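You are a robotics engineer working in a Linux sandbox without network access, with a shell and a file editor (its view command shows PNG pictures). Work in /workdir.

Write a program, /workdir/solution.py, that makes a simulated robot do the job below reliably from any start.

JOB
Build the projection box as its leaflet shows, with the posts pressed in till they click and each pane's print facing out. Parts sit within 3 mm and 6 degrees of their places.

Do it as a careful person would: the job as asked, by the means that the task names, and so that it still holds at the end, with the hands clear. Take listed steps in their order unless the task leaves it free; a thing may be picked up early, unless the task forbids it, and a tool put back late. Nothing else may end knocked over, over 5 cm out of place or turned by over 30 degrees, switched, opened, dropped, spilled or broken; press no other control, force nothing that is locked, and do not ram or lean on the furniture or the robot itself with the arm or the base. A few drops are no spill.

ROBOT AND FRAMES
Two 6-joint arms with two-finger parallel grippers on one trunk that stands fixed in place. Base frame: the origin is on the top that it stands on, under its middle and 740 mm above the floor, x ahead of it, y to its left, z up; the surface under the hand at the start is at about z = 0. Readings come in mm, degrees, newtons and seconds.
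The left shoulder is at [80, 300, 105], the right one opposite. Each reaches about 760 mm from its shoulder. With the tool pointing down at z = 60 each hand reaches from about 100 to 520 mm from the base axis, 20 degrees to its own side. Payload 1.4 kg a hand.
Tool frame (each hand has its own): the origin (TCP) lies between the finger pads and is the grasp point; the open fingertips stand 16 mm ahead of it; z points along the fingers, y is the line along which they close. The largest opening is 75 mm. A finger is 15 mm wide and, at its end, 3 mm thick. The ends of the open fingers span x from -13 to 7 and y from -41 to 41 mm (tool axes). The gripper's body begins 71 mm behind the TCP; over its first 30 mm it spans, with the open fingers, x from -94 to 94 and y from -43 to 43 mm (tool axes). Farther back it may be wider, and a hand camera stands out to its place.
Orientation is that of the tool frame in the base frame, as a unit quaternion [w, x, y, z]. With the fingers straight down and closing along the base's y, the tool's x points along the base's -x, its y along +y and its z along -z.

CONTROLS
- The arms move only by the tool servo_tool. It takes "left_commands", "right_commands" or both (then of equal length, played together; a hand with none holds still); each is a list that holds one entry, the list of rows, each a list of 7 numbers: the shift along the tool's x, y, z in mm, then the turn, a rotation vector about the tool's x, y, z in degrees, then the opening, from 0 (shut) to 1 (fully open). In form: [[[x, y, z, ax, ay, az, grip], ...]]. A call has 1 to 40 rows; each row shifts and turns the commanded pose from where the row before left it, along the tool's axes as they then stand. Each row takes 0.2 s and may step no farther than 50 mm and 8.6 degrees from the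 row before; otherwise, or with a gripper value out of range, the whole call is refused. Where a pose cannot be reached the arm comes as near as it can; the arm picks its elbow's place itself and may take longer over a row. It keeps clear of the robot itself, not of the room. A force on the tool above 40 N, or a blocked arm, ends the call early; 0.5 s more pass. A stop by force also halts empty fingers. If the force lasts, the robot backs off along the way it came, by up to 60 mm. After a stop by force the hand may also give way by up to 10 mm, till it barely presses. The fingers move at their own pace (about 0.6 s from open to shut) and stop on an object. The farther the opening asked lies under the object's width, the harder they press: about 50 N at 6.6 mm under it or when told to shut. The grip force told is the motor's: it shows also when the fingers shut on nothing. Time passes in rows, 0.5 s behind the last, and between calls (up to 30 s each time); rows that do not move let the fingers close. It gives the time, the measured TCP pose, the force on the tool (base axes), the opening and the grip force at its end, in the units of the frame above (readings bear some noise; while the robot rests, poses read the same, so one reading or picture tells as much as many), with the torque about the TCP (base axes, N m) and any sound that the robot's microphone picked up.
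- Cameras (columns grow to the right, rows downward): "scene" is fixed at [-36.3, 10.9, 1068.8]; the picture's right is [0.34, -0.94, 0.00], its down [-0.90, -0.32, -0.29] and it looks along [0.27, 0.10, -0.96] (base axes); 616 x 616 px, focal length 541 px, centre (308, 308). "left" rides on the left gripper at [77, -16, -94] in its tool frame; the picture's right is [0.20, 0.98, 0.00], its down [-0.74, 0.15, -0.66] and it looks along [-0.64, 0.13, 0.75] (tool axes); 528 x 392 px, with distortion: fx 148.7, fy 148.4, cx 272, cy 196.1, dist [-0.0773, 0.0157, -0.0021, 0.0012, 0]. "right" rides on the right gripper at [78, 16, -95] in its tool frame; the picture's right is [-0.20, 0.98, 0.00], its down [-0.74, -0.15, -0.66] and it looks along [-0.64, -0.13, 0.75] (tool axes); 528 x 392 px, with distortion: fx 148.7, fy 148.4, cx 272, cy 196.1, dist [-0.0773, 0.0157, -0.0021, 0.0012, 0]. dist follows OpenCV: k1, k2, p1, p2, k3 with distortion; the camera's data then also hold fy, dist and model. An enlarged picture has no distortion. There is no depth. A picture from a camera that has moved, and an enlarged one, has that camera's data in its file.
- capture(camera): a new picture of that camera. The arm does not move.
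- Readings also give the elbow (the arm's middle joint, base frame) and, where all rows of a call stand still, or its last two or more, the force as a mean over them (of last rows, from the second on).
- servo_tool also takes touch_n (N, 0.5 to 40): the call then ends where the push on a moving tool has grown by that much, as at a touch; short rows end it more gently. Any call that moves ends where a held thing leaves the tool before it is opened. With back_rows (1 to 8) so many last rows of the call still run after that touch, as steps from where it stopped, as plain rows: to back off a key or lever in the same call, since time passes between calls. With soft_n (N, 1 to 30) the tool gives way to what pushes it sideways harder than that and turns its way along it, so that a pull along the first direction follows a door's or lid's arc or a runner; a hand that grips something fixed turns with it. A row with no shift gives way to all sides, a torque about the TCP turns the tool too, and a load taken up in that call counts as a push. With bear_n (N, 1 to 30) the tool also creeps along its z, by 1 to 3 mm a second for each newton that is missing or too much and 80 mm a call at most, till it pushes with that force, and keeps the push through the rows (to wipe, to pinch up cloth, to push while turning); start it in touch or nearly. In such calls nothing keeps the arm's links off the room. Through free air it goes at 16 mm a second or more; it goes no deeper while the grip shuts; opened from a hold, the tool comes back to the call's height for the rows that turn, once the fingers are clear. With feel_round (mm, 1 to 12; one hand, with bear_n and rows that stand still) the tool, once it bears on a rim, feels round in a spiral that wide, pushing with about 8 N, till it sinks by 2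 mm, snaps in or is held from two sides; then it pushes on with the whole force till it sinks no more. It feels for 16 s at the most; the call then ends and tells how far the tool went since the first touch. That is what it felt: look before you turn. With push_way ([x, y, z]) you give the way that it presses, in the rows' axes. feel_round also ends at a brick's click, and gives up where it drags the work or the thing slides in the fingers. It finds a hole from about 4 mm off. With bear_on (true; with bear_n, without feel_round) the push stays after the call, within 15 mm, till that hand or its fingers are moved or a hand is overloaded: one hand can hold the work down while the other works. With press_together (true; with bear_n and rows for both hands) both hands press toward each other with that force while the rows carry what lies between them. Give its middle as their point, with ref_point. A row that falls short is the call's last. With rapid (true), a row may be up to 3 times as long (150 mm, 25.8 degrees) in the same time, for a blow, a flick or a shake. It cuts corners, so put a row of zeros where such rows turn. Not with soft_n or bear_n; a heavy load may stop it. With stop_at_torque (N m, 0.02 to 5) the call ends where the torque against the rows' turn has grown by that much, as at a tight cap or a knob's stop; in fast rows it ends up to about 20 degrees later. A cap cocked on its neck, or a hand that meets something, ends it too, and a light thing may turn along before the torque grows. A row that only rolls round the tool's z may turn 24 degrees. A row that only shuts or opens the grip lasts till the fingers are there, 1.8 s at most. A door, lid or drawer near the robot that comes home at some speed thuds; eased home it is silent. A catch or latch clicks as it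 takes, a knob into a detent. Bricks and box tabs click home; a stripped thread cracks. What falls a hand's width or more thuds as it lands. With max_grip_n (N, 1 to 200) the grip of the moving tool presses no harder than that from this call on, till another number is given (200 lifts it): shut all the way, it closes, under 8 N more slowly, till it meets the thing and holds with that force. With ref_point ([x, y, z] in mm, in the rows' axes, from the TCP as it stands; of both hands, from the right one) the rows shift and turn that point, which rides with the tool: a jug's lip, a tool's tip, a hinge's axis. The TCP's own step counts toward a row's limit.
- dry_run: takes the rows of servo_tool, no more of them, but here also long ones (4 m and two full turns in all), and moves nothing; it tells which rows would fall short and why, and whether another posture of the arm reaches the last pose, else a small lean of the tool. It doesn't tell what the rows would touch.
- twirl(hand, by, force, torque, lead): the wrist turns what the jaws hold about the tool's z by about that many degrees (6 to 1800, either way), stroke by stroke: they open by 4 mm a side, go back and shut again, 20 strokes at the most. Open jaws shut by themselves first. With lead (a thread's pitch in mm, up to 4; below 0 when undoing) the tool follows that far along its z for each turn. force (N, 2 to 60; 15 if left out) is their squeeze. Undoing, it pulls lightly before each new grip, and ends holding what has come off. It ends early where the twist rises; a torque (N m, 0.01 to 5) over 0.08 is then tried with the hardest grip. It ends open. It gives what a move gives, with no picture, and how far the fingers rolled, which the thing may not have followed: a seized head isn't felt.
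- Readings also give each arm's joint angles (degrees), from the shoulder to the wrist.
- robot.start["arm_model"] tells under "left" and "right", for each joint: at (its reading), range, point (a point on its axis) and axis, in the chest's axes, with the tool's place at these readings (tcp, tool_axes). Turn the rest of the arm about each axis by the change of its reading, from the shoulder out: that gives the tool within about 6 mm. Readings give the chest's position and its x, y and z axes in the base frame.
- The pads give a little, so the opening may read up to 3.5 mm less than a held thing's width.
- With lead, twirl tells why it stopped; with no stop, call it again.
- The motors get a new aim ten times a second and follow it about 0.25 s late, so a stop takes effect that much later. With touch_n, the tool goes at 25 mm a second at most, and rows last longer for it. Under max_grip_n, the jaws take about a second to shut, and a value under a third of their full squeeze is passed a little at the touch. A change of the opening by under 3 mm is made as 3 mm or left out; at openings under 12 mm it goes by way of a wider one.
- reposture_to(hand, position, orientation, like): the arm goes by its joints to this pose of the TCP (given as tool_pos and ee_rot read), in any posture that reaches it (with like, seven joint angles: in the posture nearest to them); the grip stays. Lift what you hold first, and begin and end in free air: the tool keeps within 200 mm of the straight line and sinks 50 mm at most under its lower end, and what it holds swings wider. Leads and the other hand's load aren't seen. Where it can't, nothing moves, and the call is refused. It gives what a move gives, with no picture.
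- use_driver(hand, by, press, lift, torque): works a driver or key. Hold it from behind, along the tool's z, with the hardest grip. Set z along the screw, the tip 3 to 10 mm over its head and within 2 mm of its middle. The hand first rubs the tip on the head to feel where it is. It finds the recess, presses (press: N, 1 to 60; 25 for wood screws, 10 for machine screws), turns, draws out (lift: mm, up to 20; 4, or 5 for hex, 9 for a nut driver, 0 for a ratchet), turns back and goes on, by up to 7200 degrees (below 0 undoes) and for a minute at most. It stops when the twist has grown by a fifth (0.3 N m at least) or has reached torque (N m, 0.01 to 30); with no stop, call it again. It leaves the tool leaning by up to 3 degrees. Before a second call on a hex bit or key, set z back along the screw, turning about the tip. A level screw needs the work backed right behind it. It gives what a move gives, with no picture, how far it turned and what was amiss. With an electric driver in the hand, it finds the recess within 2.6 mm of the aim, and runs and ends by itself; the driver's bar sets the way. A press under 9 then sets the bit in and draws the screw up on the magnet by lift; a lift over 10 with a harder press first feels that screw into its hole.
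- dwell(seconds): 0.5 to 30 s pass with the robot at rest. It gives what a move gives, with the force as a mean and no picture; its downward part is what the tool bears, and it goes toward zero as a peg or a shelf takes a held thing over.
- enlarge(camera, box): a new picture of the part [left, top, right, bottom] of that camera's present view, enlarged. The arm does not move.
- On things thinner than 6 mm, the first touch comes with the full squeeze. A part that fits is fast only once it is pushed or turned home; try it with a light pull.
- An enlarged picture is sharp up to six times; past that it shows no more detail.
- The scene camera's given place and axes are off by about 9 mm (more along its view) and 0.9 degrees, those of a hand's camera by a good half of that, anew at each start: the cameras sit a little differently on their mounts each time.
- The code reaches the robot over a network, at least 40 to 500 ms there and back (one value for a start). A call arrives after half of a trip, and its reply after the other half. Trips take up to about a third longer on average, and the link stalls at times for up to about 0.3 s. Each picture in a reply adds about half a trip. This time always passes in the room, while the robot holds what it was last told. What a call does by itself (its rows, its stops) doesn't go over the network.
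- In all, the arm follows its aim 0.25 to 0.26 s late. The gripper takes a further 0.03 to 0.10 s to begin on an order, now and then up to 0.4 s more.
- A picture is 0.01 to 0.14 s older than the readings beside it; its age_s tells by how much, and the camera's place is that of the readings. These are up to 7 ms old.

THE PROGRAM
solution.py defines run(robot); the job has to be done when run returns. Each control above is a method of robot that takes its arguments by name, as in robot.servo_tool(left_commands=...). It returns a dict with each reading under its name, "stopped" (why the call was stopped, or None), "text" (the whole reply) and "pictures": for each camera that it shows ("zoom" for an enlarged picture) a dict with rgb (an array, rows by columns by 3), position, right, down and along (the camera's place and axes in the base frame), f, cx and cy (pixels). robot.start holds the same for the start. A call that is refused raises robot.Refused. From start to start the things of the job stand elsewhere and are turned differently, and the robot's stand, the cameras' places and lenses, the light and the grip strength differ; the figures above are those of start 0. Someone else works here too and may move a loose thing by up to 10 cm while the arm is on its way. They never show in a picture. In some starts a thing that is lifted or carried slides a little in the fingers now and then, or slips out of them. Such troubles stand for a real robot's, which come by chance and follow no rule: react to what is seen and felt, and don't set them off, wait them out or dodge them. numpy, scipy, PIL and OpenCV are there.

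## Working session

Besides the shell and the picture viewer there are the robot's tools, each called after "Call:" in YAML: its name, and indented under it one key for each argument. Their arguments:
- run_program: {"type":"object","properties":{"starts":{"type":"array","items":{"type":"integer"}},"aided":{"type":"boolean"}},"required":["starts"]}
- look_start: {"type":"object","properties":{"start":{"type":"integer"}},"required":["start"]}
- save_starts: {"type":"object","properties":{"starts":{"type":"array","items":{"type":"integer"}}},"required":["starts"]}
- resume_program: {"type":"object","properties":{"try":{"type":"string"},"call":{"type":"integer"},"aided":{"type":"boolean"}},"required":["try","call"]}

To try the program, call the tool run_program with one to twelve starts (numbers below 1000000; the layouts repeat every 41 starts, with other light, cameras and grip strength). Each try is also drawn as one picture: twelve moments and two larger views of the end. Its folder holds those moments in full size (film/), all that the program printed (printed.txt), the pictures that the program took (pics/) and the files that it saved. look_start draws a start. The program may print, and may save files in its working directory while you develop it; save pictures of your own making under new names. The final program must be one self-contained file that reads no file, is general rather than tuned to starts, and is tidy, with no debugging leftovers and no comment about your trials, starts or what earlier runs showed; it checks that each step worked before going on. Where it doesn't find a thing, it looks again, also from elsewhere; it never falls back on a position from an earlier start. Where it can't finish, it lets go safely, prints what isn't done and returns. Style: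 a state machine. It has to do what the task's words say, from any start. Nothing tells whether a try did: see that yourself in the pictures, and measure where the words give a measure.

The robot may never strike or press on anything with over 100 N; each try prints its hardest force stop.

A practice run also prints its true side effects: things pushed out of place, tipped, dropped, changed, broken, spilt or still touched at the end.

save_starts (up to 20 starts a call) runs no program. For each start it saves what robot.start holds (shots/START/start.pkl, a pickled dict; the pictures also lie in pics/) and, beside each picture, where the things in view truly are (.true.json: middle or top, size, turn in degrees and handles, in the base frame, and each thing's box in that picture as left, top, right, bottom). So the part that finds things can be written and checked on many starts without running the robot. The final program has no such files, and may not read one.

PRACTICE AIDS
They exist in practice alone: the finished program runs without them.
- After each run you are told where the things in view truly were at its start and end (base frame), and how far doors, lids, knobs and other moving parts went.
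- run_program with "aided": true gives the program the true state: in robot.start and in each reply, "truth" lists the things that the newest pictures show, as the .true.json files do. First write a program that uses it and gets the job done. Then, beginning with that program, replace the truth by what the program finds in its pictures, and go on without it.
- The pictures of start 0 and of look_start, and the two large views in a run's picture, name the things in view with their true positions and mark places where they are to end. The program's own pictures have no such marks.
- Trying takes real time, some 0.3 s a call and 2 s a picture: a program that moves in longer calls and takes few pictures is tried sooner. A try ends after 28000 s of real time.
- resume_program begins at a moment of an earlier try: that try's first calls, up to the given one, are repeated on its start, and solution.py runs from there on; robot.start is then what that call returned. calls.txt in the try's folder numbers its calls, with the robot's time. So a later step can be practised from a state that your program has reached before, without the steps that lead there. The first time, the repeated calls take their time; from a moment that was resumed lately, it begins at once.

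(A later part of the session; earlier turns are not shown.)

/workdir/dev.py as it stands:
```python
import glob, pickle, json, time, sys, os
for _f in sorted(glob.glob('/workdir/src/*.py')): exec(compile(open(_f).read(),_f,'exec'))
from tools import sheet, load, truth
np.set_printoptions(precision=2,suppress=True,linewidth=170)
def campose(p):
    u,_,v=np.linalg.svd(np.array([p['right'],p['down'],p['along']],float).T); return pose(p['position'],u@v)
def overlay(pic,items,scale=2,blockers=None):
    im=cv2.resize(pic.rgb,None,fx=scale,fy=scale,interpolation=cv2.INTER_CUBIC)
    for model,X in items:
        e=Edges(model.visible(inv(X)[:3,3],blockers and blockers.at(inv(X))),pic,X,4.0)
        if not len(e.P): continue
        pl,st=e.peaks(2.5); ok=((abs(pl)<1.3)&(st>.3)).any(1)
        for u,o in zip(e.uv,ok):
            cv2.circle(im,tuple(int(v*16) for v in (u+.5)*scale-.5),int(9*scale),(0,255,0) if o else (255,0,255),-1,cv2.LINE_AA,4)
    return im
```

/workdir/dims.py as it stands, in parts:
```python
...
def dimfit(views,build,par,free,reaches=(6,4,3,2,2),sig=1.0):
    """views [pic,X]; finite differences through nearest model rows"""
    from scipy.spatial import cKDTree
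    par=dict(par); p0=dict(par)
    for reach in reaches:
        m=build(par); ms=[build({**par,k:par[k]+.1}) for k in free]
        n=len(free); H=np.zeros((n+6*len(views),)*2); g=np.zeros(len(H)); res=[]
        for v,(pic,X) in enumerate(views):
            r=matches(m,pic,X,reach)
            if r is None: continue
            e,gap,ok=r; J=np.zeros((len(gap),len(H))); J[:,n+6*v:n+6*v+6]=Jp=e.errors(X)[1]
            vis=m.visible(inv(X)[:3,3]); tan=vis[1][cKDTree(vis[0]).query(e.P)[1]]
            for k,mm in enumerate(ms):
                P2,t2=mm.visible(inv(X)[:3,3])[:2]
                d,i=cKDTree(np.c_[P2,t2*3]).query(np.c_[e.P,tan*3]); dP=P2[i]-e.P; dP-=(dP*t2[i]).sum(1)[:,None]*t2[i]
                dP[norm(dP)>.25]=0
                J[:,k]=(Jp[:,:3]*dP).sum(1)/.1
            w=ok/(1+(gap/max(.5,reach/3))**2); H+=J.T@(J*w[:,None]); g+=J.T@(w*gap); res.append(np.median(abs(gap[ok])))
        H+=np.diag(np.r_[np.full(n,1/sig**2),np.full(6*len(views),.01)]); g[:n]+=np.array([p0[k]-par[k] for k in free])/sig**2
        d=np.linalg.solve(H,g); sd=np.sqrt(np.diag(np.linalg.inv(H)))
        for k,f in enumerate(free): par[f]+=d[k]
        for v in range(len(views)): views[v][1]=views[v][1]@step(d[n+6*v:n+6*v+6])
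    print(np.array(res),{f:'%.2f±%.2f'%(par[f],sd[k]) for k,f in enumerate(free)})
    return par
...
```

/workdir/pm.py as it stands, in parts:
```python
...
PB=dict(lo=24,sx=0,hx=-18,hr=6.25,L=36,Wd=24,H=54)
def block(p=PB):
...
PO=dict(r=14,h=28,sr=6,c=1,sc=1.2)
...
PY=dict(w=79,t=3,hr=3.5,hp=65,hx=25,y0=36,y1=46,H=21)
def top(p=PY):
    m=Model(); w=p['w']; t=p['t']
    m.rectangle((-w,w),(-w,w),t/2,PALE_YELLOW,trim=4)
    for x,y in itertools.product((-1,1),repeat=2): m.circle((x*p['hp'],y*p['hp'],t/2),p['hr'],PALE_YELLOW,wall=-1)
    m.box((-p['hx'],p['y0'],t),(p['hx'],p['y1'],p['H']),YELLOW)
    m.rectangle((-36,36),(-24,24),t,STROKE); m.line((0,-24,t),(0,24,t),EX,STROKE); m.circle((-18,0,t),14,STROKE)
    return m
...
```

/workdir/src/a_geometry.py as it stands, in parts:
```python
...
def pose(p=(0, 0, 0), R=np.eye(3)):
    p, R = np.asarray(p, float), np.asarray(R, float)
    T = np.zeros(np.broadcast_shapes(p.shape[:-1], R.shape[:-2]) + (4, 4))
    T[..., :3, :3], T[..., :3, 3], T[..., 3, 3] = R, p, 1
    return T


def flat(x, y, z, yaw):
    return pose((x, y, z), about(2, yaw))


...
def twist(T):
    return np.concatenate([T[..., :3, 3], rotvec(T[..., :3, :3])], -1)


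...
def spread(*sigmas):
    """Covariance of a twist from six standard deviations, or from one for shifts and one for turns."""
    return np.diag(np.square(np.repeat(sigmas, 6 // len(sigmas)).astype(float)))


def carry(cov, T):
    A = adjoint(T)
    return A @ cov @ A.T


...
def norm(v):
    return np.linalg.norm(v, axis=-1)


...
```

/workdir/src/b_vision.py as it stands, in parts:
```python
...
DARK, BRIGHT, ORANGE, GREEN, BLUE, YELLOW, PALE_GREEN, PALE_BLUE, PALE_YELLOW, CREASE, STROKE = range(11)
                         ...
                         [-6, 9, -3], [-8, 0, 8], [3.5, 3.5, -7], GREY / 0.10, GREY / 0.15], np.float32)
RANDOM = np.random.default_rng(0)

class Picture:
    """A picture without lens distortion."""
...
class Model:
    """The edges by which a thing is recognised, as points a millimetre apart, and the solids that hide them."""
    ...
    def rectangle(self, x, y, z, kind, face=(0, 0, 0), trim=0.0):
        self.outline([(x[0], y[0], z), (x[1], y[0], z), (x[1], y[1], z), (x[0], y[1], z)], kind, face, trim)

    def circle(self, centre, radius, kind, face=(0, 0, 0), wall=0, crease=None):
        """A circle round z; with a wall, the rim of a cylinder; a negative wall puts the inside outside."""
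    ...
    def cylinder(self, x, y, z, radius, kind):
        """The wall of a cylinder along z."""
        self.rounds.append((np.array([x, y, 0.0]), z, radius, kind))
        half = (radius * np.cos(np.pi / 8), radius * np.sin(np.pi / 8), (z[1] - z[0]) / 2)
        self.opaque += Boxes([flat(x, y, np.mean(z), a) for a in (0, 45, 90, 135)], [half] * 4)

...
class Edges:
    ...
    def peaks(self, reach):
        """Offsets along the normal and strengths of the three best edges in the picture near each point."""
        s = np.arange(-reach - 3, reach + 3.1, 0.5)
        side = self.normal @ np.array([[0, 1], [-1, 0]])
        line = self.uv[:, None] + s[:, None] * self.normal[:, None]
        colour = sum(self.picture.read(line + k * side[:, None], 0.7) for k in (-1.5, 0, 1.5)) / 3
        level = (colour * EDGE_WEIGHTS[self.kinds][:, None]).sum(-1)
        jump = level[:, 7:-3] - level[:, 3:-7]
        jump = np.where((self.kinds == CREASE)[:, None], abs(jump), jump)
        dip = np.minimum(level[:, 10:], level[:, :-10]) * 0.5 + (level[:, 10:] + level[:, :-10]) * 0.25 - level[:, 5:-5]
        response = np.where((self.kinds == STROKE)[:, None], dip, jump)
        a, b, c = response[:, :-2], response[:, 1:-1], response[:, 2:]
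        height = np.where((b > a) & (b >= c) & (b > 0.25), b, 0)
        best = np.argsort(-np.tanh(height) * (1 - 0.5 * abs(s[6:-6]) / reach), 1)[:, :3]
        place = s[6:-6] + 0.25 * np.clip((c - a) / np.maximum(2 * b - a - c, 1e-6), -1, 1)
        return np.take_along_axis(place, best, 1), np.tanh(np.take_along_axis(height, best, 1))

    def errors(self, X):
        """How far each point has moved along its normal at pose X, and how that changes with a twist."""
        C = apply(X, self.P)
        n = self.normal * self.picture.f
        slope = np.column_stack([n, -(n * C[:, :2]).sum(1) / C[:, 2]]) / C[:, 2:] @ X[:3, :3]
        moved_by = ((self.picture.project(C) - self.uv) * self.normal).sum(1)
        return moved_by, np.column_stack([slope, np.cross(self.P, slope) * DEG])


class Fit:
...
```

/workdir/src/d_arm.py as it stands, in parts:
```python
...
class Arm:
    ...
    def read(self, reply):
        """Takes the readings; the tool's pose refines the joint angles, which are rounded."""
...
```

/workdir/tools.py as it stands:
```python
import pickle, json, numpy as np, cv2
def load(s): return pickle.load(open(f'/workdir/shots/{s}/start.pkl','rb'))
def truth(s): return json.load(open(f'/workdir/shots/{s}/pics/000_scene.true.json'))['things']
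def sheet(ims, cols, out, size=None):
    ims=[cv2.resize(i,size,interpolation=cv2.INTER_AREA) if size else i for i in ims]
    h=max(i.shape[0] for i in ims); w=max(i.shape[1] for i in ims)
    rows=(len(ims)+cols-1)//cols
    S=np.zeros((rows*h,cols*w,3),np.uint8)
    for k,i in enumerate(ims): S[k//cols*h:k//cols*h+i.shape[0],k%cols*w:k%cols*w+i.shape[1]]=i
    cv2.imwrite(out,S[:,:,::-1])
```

View /workdir/tmp/a.png

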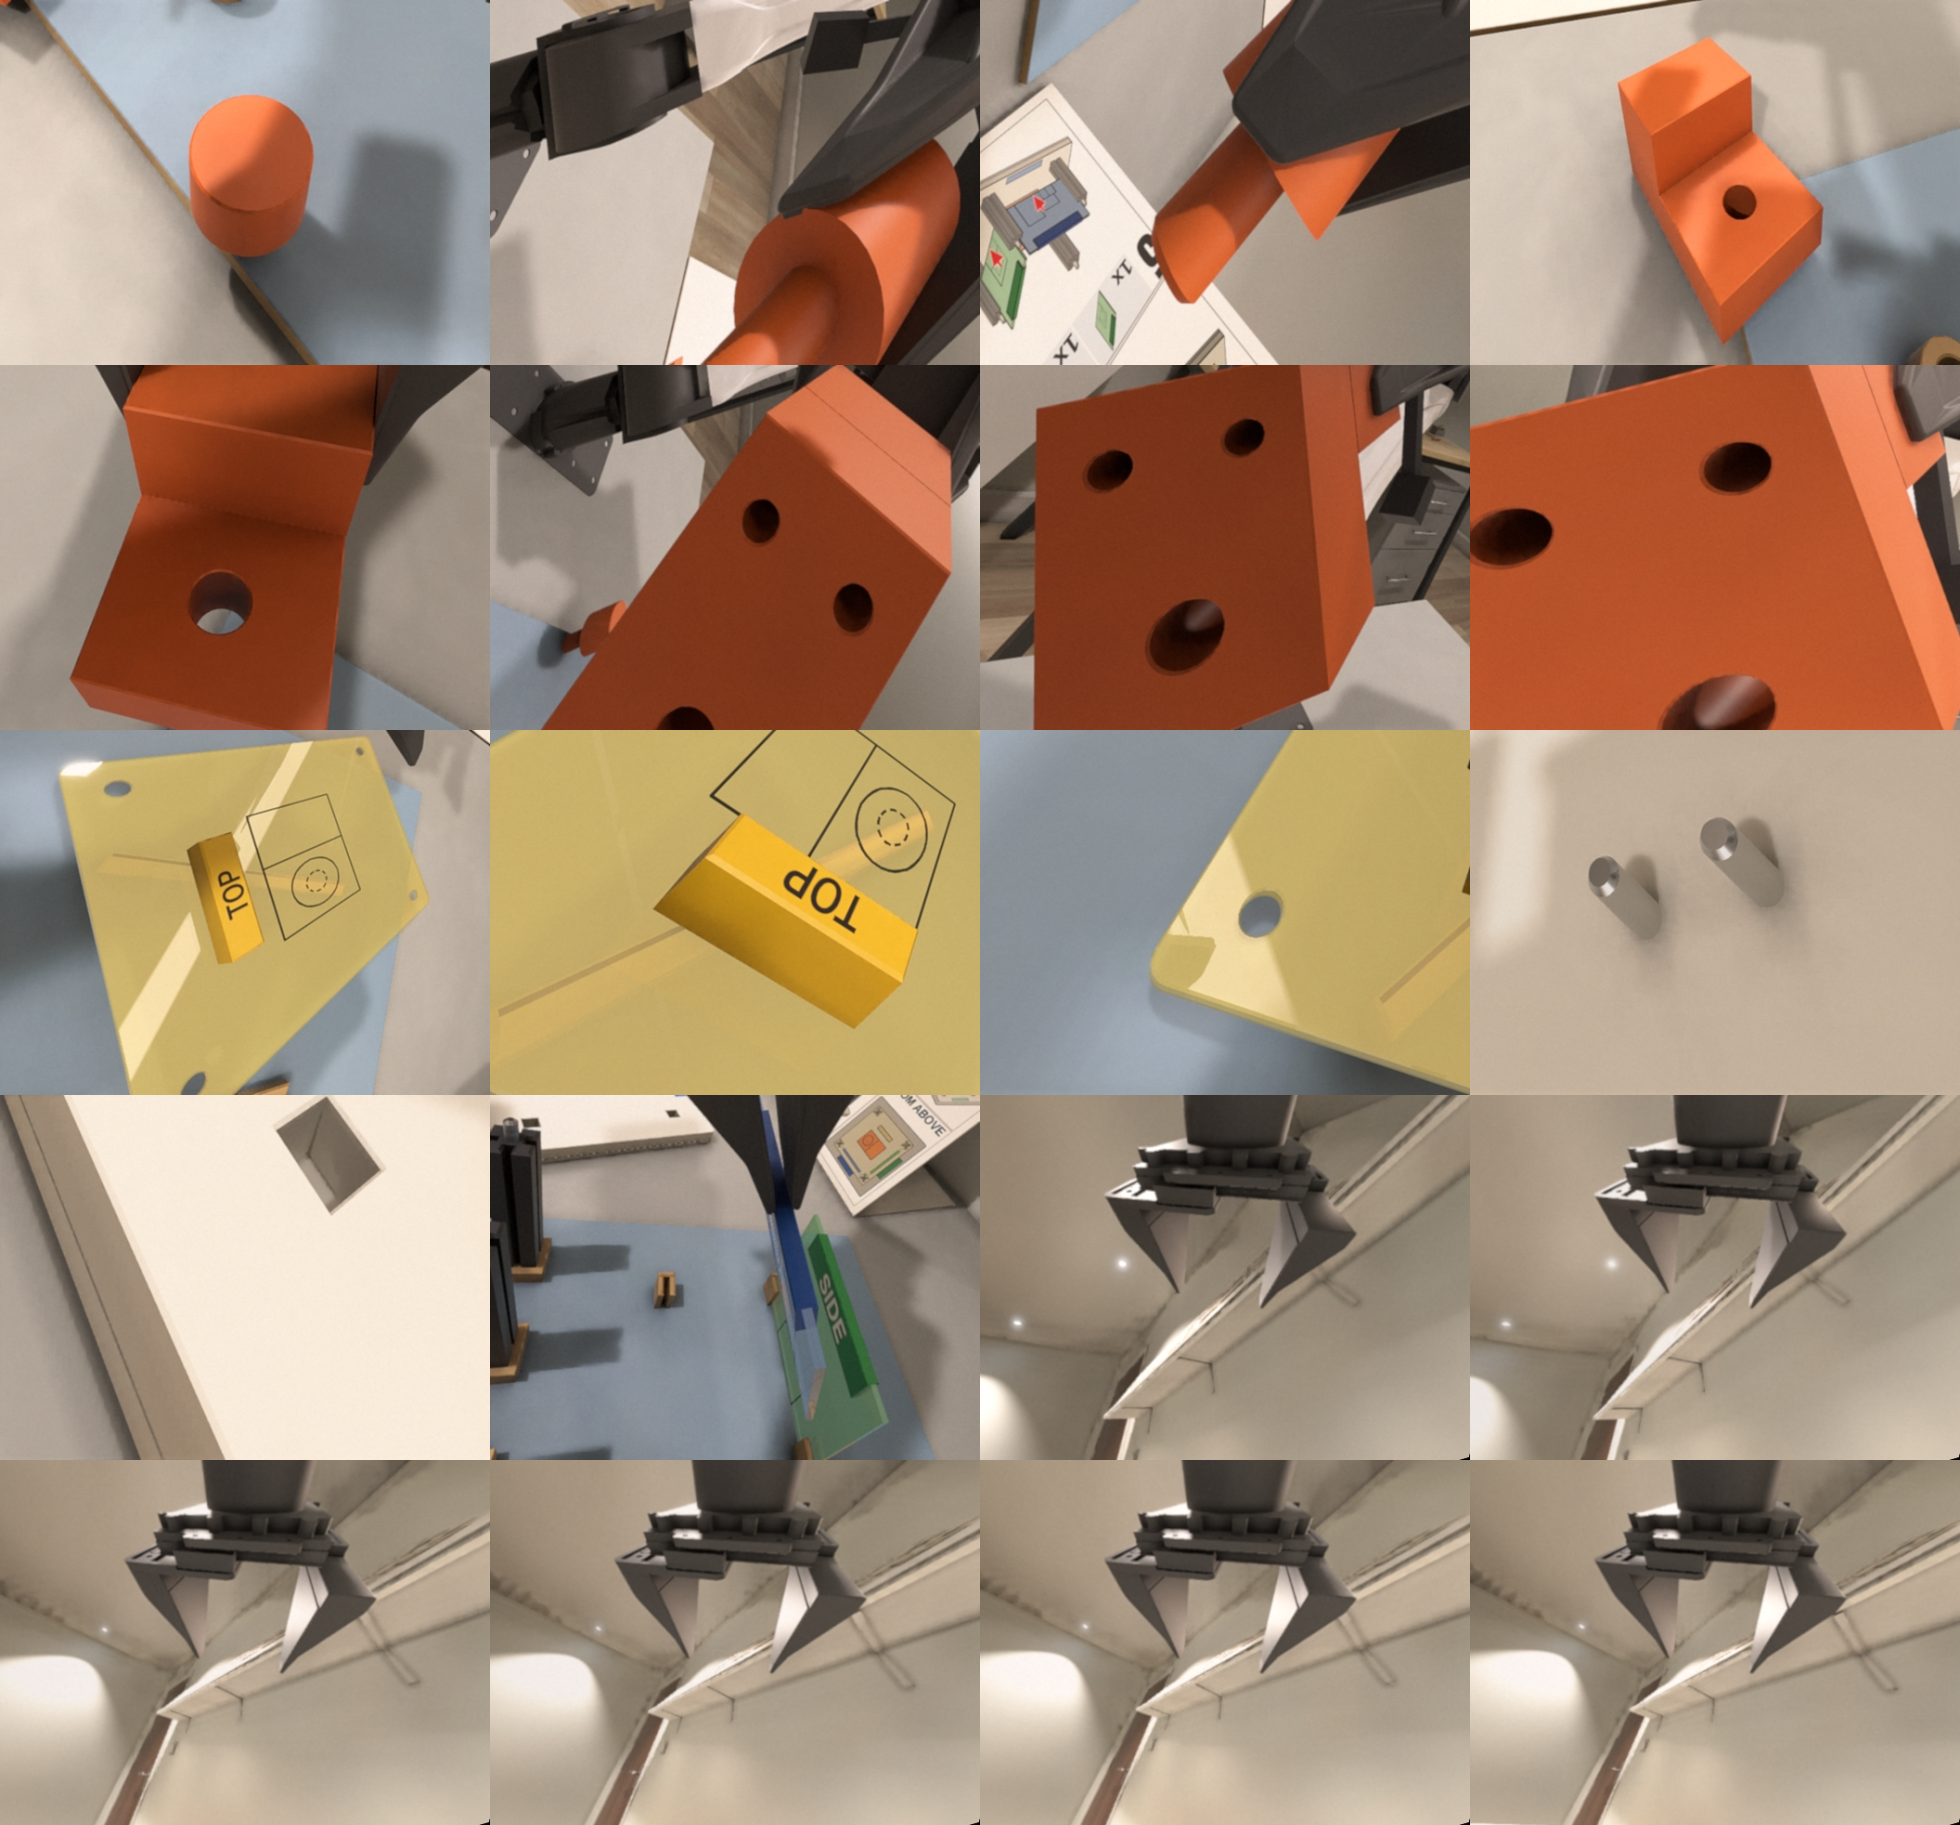

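```bash
cd /workdir && tail -32 runs/018_start2/calls.txt | tr '\n' ';'; ls runs/018_start2 runs/018_start2/film
```

```text
79 244.4 s servo_tool;80 247.1 s servo_tool;81 249.3 s servo_tool;82 251.5 s servo_tool;83 255.0 s servo_tool;84 258.5 s servo_tool;85 258.7 s enlarge;86 262.1 s servo_tool;87 264.2 s servo_tool;88 264.4 s capture;89 265.6 s servo_tool;90 265.8 s capture;91 266.9 s servo_tool;92 268.9 s servo_tool;93 269.1 s capture;94 270.2 s servo_tool;95 271.1 s servo_tool;96 271.3 s capture;97 272.3 s servo_tool;98 273.2 s servo_tool;99 278.1 s servo_tool;100 279.1 s servo_tool;101 280.0 s servo_tool;102 280.3 s capture;103 281.3 s servo_tool;104 282.2 s servo_tool;105 290.7 s servo_tool;106 291.6 s servo_tool;107 292.5 s servo_tool;108 292.8 s capture;109 294.0 s servo_tool;110 294.9 s servo_tool;runs/018_start2:
calls.txt
film
film.png
pics
printed.txt
solution.py

runs/018_start2/film:
00_91s.png
01_105s.png
02_113s.png
03_131s.png
04_149s.png
05_157s.png
06_184s.png
07_201s.png
08_226s.png
09_255s.png
10_269s.png
11_295s.png
```

View /workdir/runs/018_start2/film.png

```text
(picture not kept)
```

```bash
cd /workdir && sed -n 62,79p runs/018_start2/calls.txt | tr '\n' ';'; cat > solution.py <<'E'
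import sys
sys.path.insert(0,'/workdir')
from pm import *
def run(robot):
    print(robot.start['text'][:1500])
    r=robot.servo_tool(left_commands=[[[0,0,0,0,0,0,1]]*3]); print(r['text'][:900])
E
```

```text
62 201.2 s servo_tool;63 202.1 s servo_tool;64 207.1 s servo_tool;65 209.0 s servo_tool;66 212.8 s servo_tool;67 216.8 s servo_tool;68 217.0 s enlarge;69 219.9 s servo_tool;70 220.1 s enlarge;71 223.2 s servo_tool;72 223.4 s enlarge;73 226.4 s servo_tool;74 231.4 s servo_tool;75 231.6 s enlarge;76 235.4 s servo_tool;77 235.6 s enlarge;78 239.8 s servo_tool;79 244.4 s servo_tool;
```

Call:
resume_program:
  try: "018_start2"
  call: 87

```text
start 2: the program ran to its end; ended at 266 s after 1 calls; force stops 0; side effects: views pane0 is still touched; picture: runs/019_start2/film.png
truly, at the start (base frame, mm): projection base middle [281.0, 103.0, 15.0], turned 101.0 degrees; orange step block middle [197.0, 561.0, 35.0], turned 108.0 degrees; orange round boss middle [203.0, 419.0, 28.0], turned -135.0 degrees; blue pane middle [298.0, -206.0, 57.0], turned -101.0 degrees; green pane middle [381.0, -223.0, 57.0], turned -101.0 degrees; yellow pane middle [425.0, 476.0, 25.0], turned 126.0 degrees; grooved post middle [227.0, -110.0, 70.0], turned -101.0 degrees; grooved post middle [215.0, -169.0, 70.0], turned -101.0 degrees; grooved post middle [203.0, -228.0, 70.0], turned -101.0 degrees; grooved post middle [191.0, -287.0, 70.0], turned -101.0 degrees; parts board middle [322.0, -221.0, 14.0], turned -101.0 degrees; parts board middle [356.0, 425.0, 13.0], turned -90.0 degrees; projection box leaflet middle [626.0, 110.0, 133.0], turned -90.0 degrees
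truly, at the end (base frame, mm): projection base middle [281.0, 103.0, 15.0], turned 101.0 degrees; orange step block middle [198.0, 558.0, 35.0], turned 107.0 degrees; orange round boss middle [204.0, 419.0, 28.0], turned -135.0 degrees; blue pane middle [360.0, -46.0, 298.0], turned -138.0 degrees; green pane middle [381.0, -223.0, 57.0], turned -101.0 degrees; yellow pane middle [425.0, 476.0, 25.0], turned 126.0 degrees; grooved post middle [227.0, -110.0, 70.0], turned -101.0 degrees; grooved post middle [215.0, -169.0, 70.0], turned -101.0 degrees; grooved post middle [203.0, -228.0, 70.0], turned -101.0 degrees; grooved post middle [191.0, -287.0, 70.0], turned -101.0 degrees; parts board middle [322.0, -221.0, 14.0], turned -101.0 degrees; projection box leaflet middle [626.0, 110.0, 133.0], turned -90.0 degrees; parts board middle [356.0, 425.0, 13.0], turned -90.0 degrees
t: 264.4
left_tool_pos: [295.5, 329.0, 421.0]
left_ee_rot: [0.611, -0.104, 0.624, 0.475]
left_ft_force: [-0.3, 0.2, 1.8]
left_wrist_torque: [-0.03, 0.0, -0.03]
left_width: 75.0
left_finger_force: 0.0
left_joint angles: [39.3, -26.5, 0.0, 127.2, -84.4, 168.0, -101.8]
left_elbow: [-16.0, 362.0, 341.1]
left hand out of reach, approached as far as the arm can: row 7 (row 7: joint 4 at its end (1 is at the shoulder); short by 37.0 mm and 7.0 degrees)
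right_tool_pos: [343.7, -82.2, 311.7]
right_ee_rot: [0.298, -0.317, 0.89, 0.134]
right_ft_force: [-2.8, -2.9, -4.4]
right_wrist_torque: [0.01, -0.06, 0.02]
right_width: 6.3
right_finger_force: 53.0
right_joint angles: [35.3, 6.7, 0.0, 57.5, 78.0, 84.8, -2.0]
right_elbow: [101.0, -271.0, 367.1]
left joints allow a turn about the tool's z of: [10.0, -190.0]
chest position: [-0.2, -0.1, 105.0]
chest axes: [[1.0, 0.0, 0.0], [0.0, 1.0, 0.0], [0.0, 0.0, 1.0]]
t: 265.8
left_tool_pos: [293.1, 330.5, 421.4]
left_ee_rot: [0.613, -0.109, 0.622, 0.475]
left_ft_force: [-0.7, 1.0, 2.1]
left_mean force: [0.24, 0.38, 1.66]
left_wrist_torque: [-0.02, 0.0, 0.0]
left_width: 75.0
left_finger_force: 0.1
left_joint angles: [39.3, -26.4, 0.0, 127.3, -86.5, 168.0, -103.2]
left_elbow: [-15.0, 362.1, 341.0]
right_tool_pos: [343.7, -82.1, 311.8]
right_ee_rot: [0.298, -0.317, 0.89, 0.135]
right_ft_force: [-2.8, -2.5, -5.5]
right_mean force: [-2.27, -2.32, -5.38]
right_wrist_torque: [-0.03, -0.05, -0.03]
right_width: 6.3
right_finger_force: 52.8
right_joint angles: [35.4, 6.7, 0.0, 57.4, 78.0, 84.8, -2.0]
right_elbow: [101.0, -271.0, 367.1]
left joints allow a turn about the tool's z of: [10.0, -190.0]
chest position: [-0.2, -0.1, 105.0]
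chest axes: [[1.0, 0.0, 0.0], [0.0, 1.0, 0.0], [0.0, 0.0, 1.0]]
```

```bash
cd /workdir && cat > solution.py <<'E'
def run(robot):
    print([l for l in robot.start['text'].split('\n') if 'left' in l and ('joint' in l or 'pos' in l or 'reach' in l)], robot.start['stopped'])
E
```

```text
(no output)
```

Call:
resume_program:
  try: "018_start2"
  call: 76

```text
start 2: the program ran to its end; ended at 235 s after 0 calls; force stops 0; side effects: none; picture: runs/020_start2/film.png
truly, at the start (base frame, mm): projection base middle [281.0, 103.0, 15.0], turned 101.0 degrees; orange step block middle [197.0, 561.0, 35.0], turned 108.0 degrees; orange round boss middle [203.0, 419.0, 28.0], turned -135.0 degrees; blue pane middle [298.0, -206.0, 57.0], turned -101.0 degrees; green pane middle [381.0, -223.0, 57.0], turned -101.0 degrees; yellow pane middle [425.0, 476.0, 25.0], turned 126.0 degrees; grooved post middle [227.0, -110.0, 70.0], turned -101.0 degrees; grooved post middle [215.0, -169.0, 70.0], turned -101.0 degrees; grooved post middle [203.0, -228.0, 70.0], turned -101.0 degrees; grooved post middle [191.0, -287.0, 70.0], turned -101.0 degrees; parts board middle [322.0, -221.0, 14.0], turned -101.0 degrees; parts board middle [356.0, 425.0, 13.0], turned -90.0 degrees; projection box leaflet middle [626.0, 110.0, 133.0], turned -90.0 degrees
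truly, at the end (base frame, mm): projection base middle [281.0, 103.0, 15.0], turned 101.0 degrees; orange step block middle [197.0, 564.0, 34.0], turned 107.0 degrees; orange round boss middle [204.0, 419.0, 28.0], turned -133.0 degrees; blue pane middle [298.0, -206.0, 57.0], turned -101.0 degrees; green pane middle [381.0, -223.0, 57.0], turned -101.0 degrees; yellow pane middle [425.0, 476.0, 25.0], turned 126.0 degrees; grooved post middle [227.0, -110.0, 70.0], turned -101.0 degrees; grooved post middle [215.0, -169.0, 70.0], turned -101.0 degrees; grooved post middle [203.0, -228.0, 70.0], turned -101.0 degrees; grooved post middle [191.0, -287.0, 70.0], turned -101.0 degrees; parts board middle [356.0, 425.0, 13.0], turned -90.0 degrees; parts board middle [322.0, -221.0, 14.0], turned -101.0 degrees; projection box leaflet middle [626.0, 110.0, 133.0], turned -90.0 degrees
['left_tool_pos: [245.1, 183.5, 114.0]', 'left_joint angles: [23.1, -46.5, 0.0, 144.4, 37.2, 75.3, -9.9]', "left hand out of reach, approached as far as the arm can: row 15 (row 15: the arm would meet the robot's body; short by 7.0 mm and 6.0 degrees)", "left joints allow a turn about the tool's z of: [120.0, -140.0]"] None
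```

```bash
cd /workdir && cat > g10.py <<'E'
from pm import *
o=pickle.load(open('tmp/parts.pkl','rb'))
def run(ks,build,par,free,cov,name):
    views=[]
    for k in ks:
        _,pic,X0=o[k]; f=fit(build(par),[pic],[X0],cov,tries=8000,keep=6); print(k,'%.2f'%f.share,twist(inv(X0)@f.X)); views.append([pic,f.X])
    par=dimfit(views,build,par,free,(10,8,6,4,3,2,2),sig=3); return [(p,build(par),X) for p,X in views]
def blk(p):
    m=block(p)
    for y in (-1,1): m.circle((p['px'],y*p['py'],0),p['pr'],DARK,-EZ)
    m.circle((p['hx'],0,0),p['hr'],DARK,-EZ); return m
V=run([3,4,5,6,7],blk,{**PB,'px':20,'py':12,'pr':3.5},['lo','sx','hx','hr','px','py','pr'],carry(spread(6,3),pose((0,0,27))),'b')
for k in (1,2): o[k]=(o[k][0],o[k][1],o[k][2]@pose((0,0,5)))
o[0]=(o[0][0],o[0][1],o[0][2]@pose((0,0,5)))
V+=run([0,1,2],boss,{**PO,'h':22},['h','sr','sc','c'],spread(6,6,6,3,3,.1),'o')
V+=run([8,9],top,PY,['hr','hp','hx','y0','y1'],spread(8,8,5,5,5,3),'y')
sheet([overlay(p,[(m,X)],1)[::-1,::-1] for p,m,X in V],4,'tmp/a.png')
E
python3 g10.py
```

```text
3 0.68 [-0.  0.  0. -0.  0. -0.]
4 0.57 [ 3.54 -1.48 -1.32  1.17  1.28  0.03]
5 0.81 [ 2.52 -6.18  5.38 -0.85  0.28 -0.04]
6 0.61 [  7.19 -19.21  20.47   0.42  -0.43   0.08]
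7 0.61 [  7.61 -19.32  16.84   1.34  -2.35  -0.46]
[0.18 0.15 0.22 0.22 0.17] {'lo': '21.90±0.08', 'sx': '0.14±0.07', 'hx': '-16.07±0.04', 'hr': '6.24±0.02', 'px': '19.88±0.03', 'py': '12.02±0.02', 'pr': '3.78±0.01'}
0 0.90 [-2.14 -2.08  4.24 -2.65  3.11  0.  ]
1 0.68 [-1.14 -0.15  4.15 -3.48  2.98  0.  ]
2 0.62 [ 2.    3.   10.44 -1.18  2.87 -0.  ]
[0.32 0.4  0.43] {'h': '21.37±0.11', 'sr': '5.92±0.03', 'sc': '0.03±0.08', 'c': '0.08±0.09'}
8 0.74 [-2.89  1.42  2.82  2.86  3.81 -0.23]
9 0.50 [ 0.32  9.88  7.28  3.67  4.83 -0.71]
[0.17 0.11] {'hr': '3.31±0.08', 'hp': '64.89±0.09', 'hx': '25.04±0.24', 'y0': '37.96±0.10', 'y1': '47.79±0.11'}
```

View /workdir/tmp/a.png

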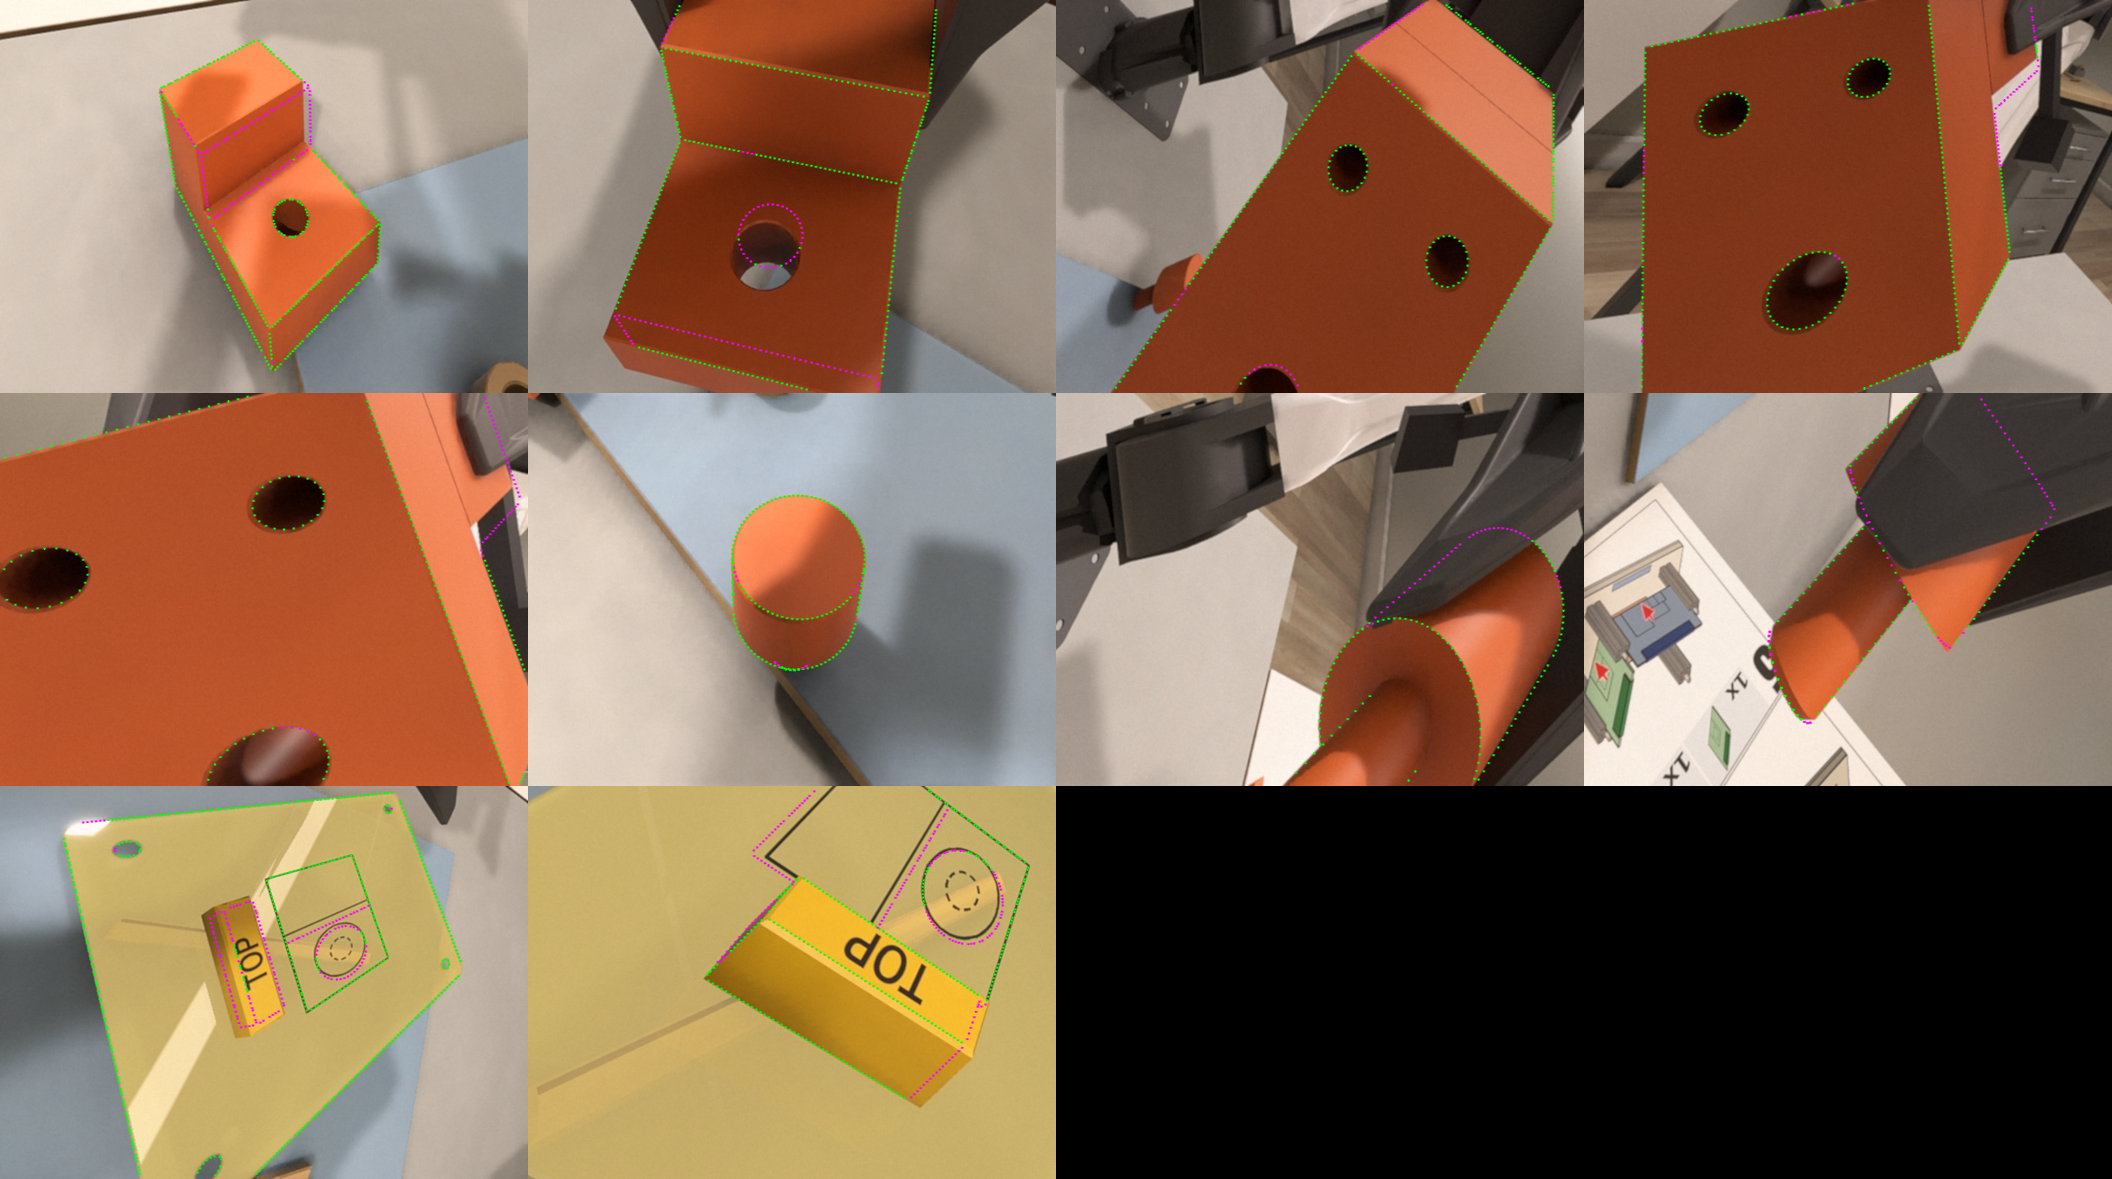

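```bash
cd /workdir && sed -i 's/^PB=.*/PB=dict(lo=22,sx=4,hx=-16,hr=6.25,L=36,Wd=24,H=54)/; s/^PO=.*/PO=dict(r=14,h=22,sr=6,c=1,sc=1.2)/; s/^PY=.*/PY=dict(w=79,t=3,hr=3.4,hp=65,hx=27,y0=40,y1=50,H=21)/; s/m.line((0,-24,t),(0,24,t),EX,STROKE); m.circle((-18,0,t)/m.line((4,-24,t),(4,24,t),EX,STROKE); m.circle((-16,0,t)/' pm.py && cat >> pm.py <<'E'
PA=dict(w=99.6,e=17.6,hs=6.5,l0=80,l1=94,lw=35,lz=18,pr=3.5,pc=1.2,px=20)
def basem(p=PA):
    m=Model(); w=p['w']; h=p['hs']
    m.rectangle((-w,w),(-w,w),p['e'],BRIGHT,EZ,5)
    for x,y in itertools.product((-65,65),repeat=2): m.rectangle((x-h,x+h),(y-h,y+h),18,DARK,EZ)
    m.rectangle((p['l0'],p['l1']),(-p['lw'],p['lw']),p['lz'],GREEN,EZ); m.rectangle((-p['lw'],p['lw']),(-p['l1'],-p['l0']),p['lz'],BLUE,EZ)
    for y in (-12,12): m.cylinder(p['px'],y,(19,30-p['pc']),p['pr'],DARK); m.circle((p['px'],y,30-p['pc']),p['pr'],DARK,EZ,1,-1)
    return m
E
cat > g10.py <<'E'
from pm import *
o=pickle.load(open('tmp/parts.pkl','rb'))
def run(ks,build,par,free,cov,o=o):
    views=[]
    for k in ks:
        _,pic,X0=o[k]; f=fit(build(par),[pic],[X0],cov,tries=8000,keep=6); views.append([pic,f.X])
    par=dimfit(views,build,par,free,(10,8,6,4,3,2,2),sig=3); return [(p,build(par),X) for p,X in views]
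V=run([3,4],block,PB,['lo','sx','hx','hr'],carry(spread(6,3),pose((0,0,27))))
V+=run([8,9],top,PY,['hr','hp','hx','y0','y1','H'],spread(8,8,5,5,5,3))
ins=[(0,p,X) for p,m,X in pickle.load(open('tmp/ins.pkl','rb')) if len(m.rounds)==0]
for s in (2,5,9):
    for x in pickle.load(open(f'runs/010_start{s}/out.pkl','rb'))[::4]:
        b=[t for t in x['truth'] if t['name']=='projection base']
        if b:
            X0=inv(campose(x['z']))@flat(*b[0]['centre'][:2],0,b[0]['yaw']); pic=Picture(x['z']); f=fit(BASE,[pic],[X0],carry(spread(15,4),inv(X0)),tries=3000)
            if f.share>.8: ins.append((0,pic,f.X))
print(len(ins))
views=[[p,X] for _,p,X in ins]
par=dimfit(views,basem,PA,['w','e','hs','l0','l1','lw','lz','pr','pc','px'],(4,3,2,2),sig=2); V+=[(p,basem(par),X) for p,X in views[:4]]
sheet([overlay(p,[(m,X)],1)[::-1,::-1] for p,m,X in V],4,'tmp/a.png')
E
python3 g10.py
```

```text
[0.16 0.17] {'lo': '22.01±0.06', 'sx': '4.21±0.04', 'hx': '-16.07±0.07', 'hr': '6.33±0.05'}
[0.21 0.12] {'hr': '3.34±0.09', 'hp': '64.92±0.09', 'hx': '27.87±0.05', 'y0': '39.87±0.06', 'y1': '50.10±0.05', 'H': '21.94±0.07'}Traceback (most recent call last):
  File "/workdir/g10.py", line 13, in <module>
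    b=[t for t in x['truth'] if t['name']=='projection base']
                                ~^^^^^^^^
TypeError: string indices must be integers, not 'str'
```

View /workdir/tmp/a.png

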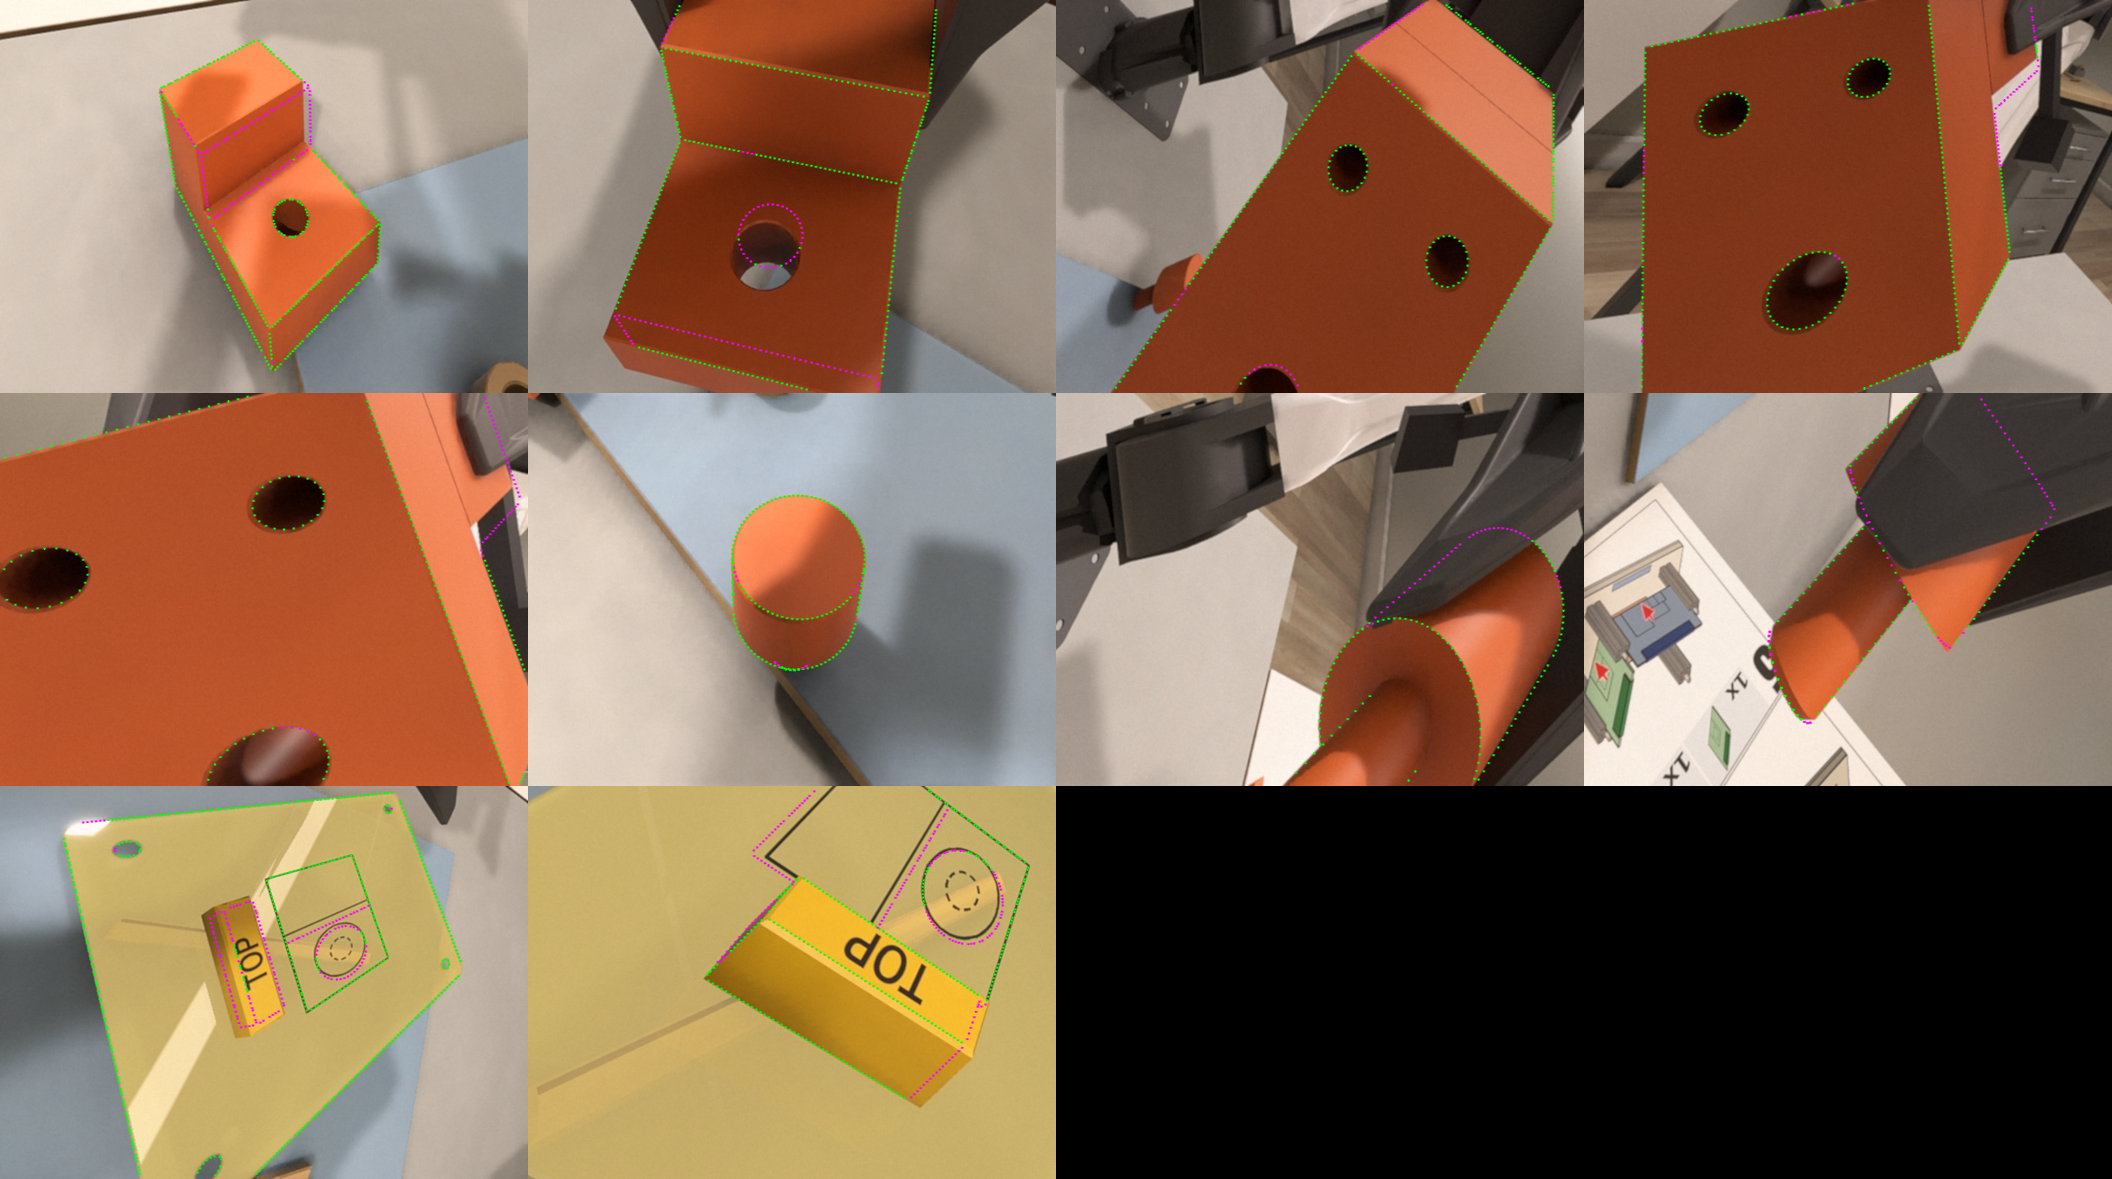

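```bash
cd /workdir && sed -i 's/hx=27,y0=40/hx=28,y0=40/' pm.py && python3 - <<'E'
s=open('g10.py').read()
s=s.replace("b=[t for t in x['truth'] if t['name']=='projection base']","b=[t for t in truth(s) if t['name']=='projection base']")
s=s.replace("V=run([3,4]","V=[]#").replace("V+=run([8,9]","#")
s=s.replace("views[:4]]","views[:3]]").replace("4,'tmp/a.png')","3,'tmp/a.png')")
open('g10.py','w').write(s)
E
python3 g10.py
```

```text
46
[0.13 0.13 0.09 0.09 0.15 0.08 0.11 0.09 0.09 0.1  0.11 0.16 0.18 0.1  0.24 0.19 0.27 0.1  0.16 0.09 0.14 0.1  0.16 0.15 0.18 0.11 0.12 0.2  0.12 0.11 0.13 0.13 0.15
 0.15 0.11 0.1  0.14 0.13 0.12 0.08 0.13 0.11 0.08 0.1  0.15 0.11] {'w': '100.11±0.02', 'e': '18.03±0.04', 'hs': '6.04±0.01', 'l0': '80.35±0.02', 'l1': '93.58±0.02', 'lw': '34.38±0.03', 'lz': '18.69±0.04', 'pr': '3.51±0.04', 'pc': '0.77±0.13', 'px': '19.93±0.05'}
```

```bash
cd /workdir && python3 - <<'E'
s=open('src/b_vision.py').read()
old=s[s.index("        best = np.argsort(-np.tanh(height)"):s.index("    def errors(self, X):")]
new='''        best = np.argsort(-np.tanh(height) * (1 - 0.5 * abs(s[6:-6]) / reach), 1)[:, :3]
        strengths = np.tanh(np.take_along_axis(height, best, 1))
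        # The exact place comes from plain brightness, since the logarithm shifts an edge toward its darker side.
        rows, near = np.arange(len(best))[:, None, None], best[..., None] + np.arange(2, 11)
        light = np.exp(GAMMA * colour)
        rise = light[rows, near + 2] - light[rows, near - 2]
        slope = (rise * rise[:, :, 4:5]).sum(-1)
        slope = np.where((self.kinds == STROKE)[:, None, None], np.pad(response, ((0, 0), (5, 5)))[rows, near], slope)
        k = 2 + slope[..., 2:7].argmax(-1)[..., None]
        a, b, c = (np.take_along_axis(slope, k + d, -1)[..., 0] for d in (-1, 0, 1))
        return s[best + 2 + k[..., 0]] + 0.25 * np.clip((c - a) / np.maximum(2 * b - a - c, 1e-6), -1, 1), strengths

'''
s=s.replace(old,new).replace("RANDOM =","GAMMA = 1.0\nRANDOM =")
open('src/b_vision.py','w').write(s)
s=open('g10.py').read()
s=s[:s.index("views=[[p,X]")]+'''
import dev
for g in (0.01,1,2.2):
  dev.GAMMA=g
  for lo,hi in ((0,.6),(.6,9)):
    views=[[p,X] for _,p,X in ins if lo<norm(X[:3,3])/p.f[0]<hi]; print(g,len(views))
    par=dimfit(views,basem,PA,['w','e','hs','l0','l1','lw','lz','pr'],(3,2,2),sig=2)
'''
open('g10.py','w').write(s)
s=open('dims.py').read().replace("print(np.array(res),","print('%.3f'%np.mean(res),")
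open('dims.py','w').write(s)
E
python3 g10.py
```

```text
47
0.01 0
nan {'w': '99.60±2.00', 'e': '17.60±2.00', 'hs': '6.50±2.00', 'l0': '80.00±2.00', 'l1': '94.00±2.00', 'lw': '35.00±2.00', 'lz': '18.00±2.00', 'pr': '3.50±2.00'}
0.01 47
0.117 {'w': '100.11±0.02', 'e': '18.01±0.03', 'hs': '6.04±0.01', 'l0': '80.21±0.02', 'l1': '93.73±0.02', 'lw': '34.63±0.02', 'lz': '18.68±0.04', 'pr': '3.58±0.03'}
1 0
nan {'w': '99.60±2.00', 'e': '17.60±2.00', 'hs': '6.50±2.00', 'l0': '80.00±2.00', 'l1': '94.00±2.00', 'lw': '35.00±2.00', 'lz': '18.00±2.00', 'pr': '3.50±2.00'}
1 47
0.091 {'w': '99.97±0.02', 'e': '17.95±0.03', 'hs': '6.25±0.01', 'l0': '80.04±0.02', 'l1': '93.83±0.02', 'lw': '34.82±0.02', 'lz': '18.64±0.04', 'pr': '3.64±0.03'}
2.2 0
nan {'w': '99.60±2.00', 'e': '17.60±2.00', 'hs': '6.50±2.00', 'l0': '80.00±2.00', 'l1': '94.00±2.00', 'lw': '35.00±2.00', 'lz': '18.00±2.00', 'pr': '3.50±2.00'}
2.2 47
0.085 {'w': '99.82±0.02', 'e': '17.88±0.03', 'hs': '6.48±0.01', 'l0': '79.88±0.02', 'l1': '93.93±0.02', 'lw': '34.99±0.02', 'lz': '18.60±0.04', 'pr': '3.70±0.03'}
numpy/_core/fromnumeric.py:3860: RuntimeWarning: Mean of empty slice.
  return _methods._mean(a, axis=axis, dtype=dtype,
numpy/_core/_methods.py:144: RuntimeWarning: invalid value encountered in scalar divide
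  ret = ret.dtype.type(ret / rcount)
```

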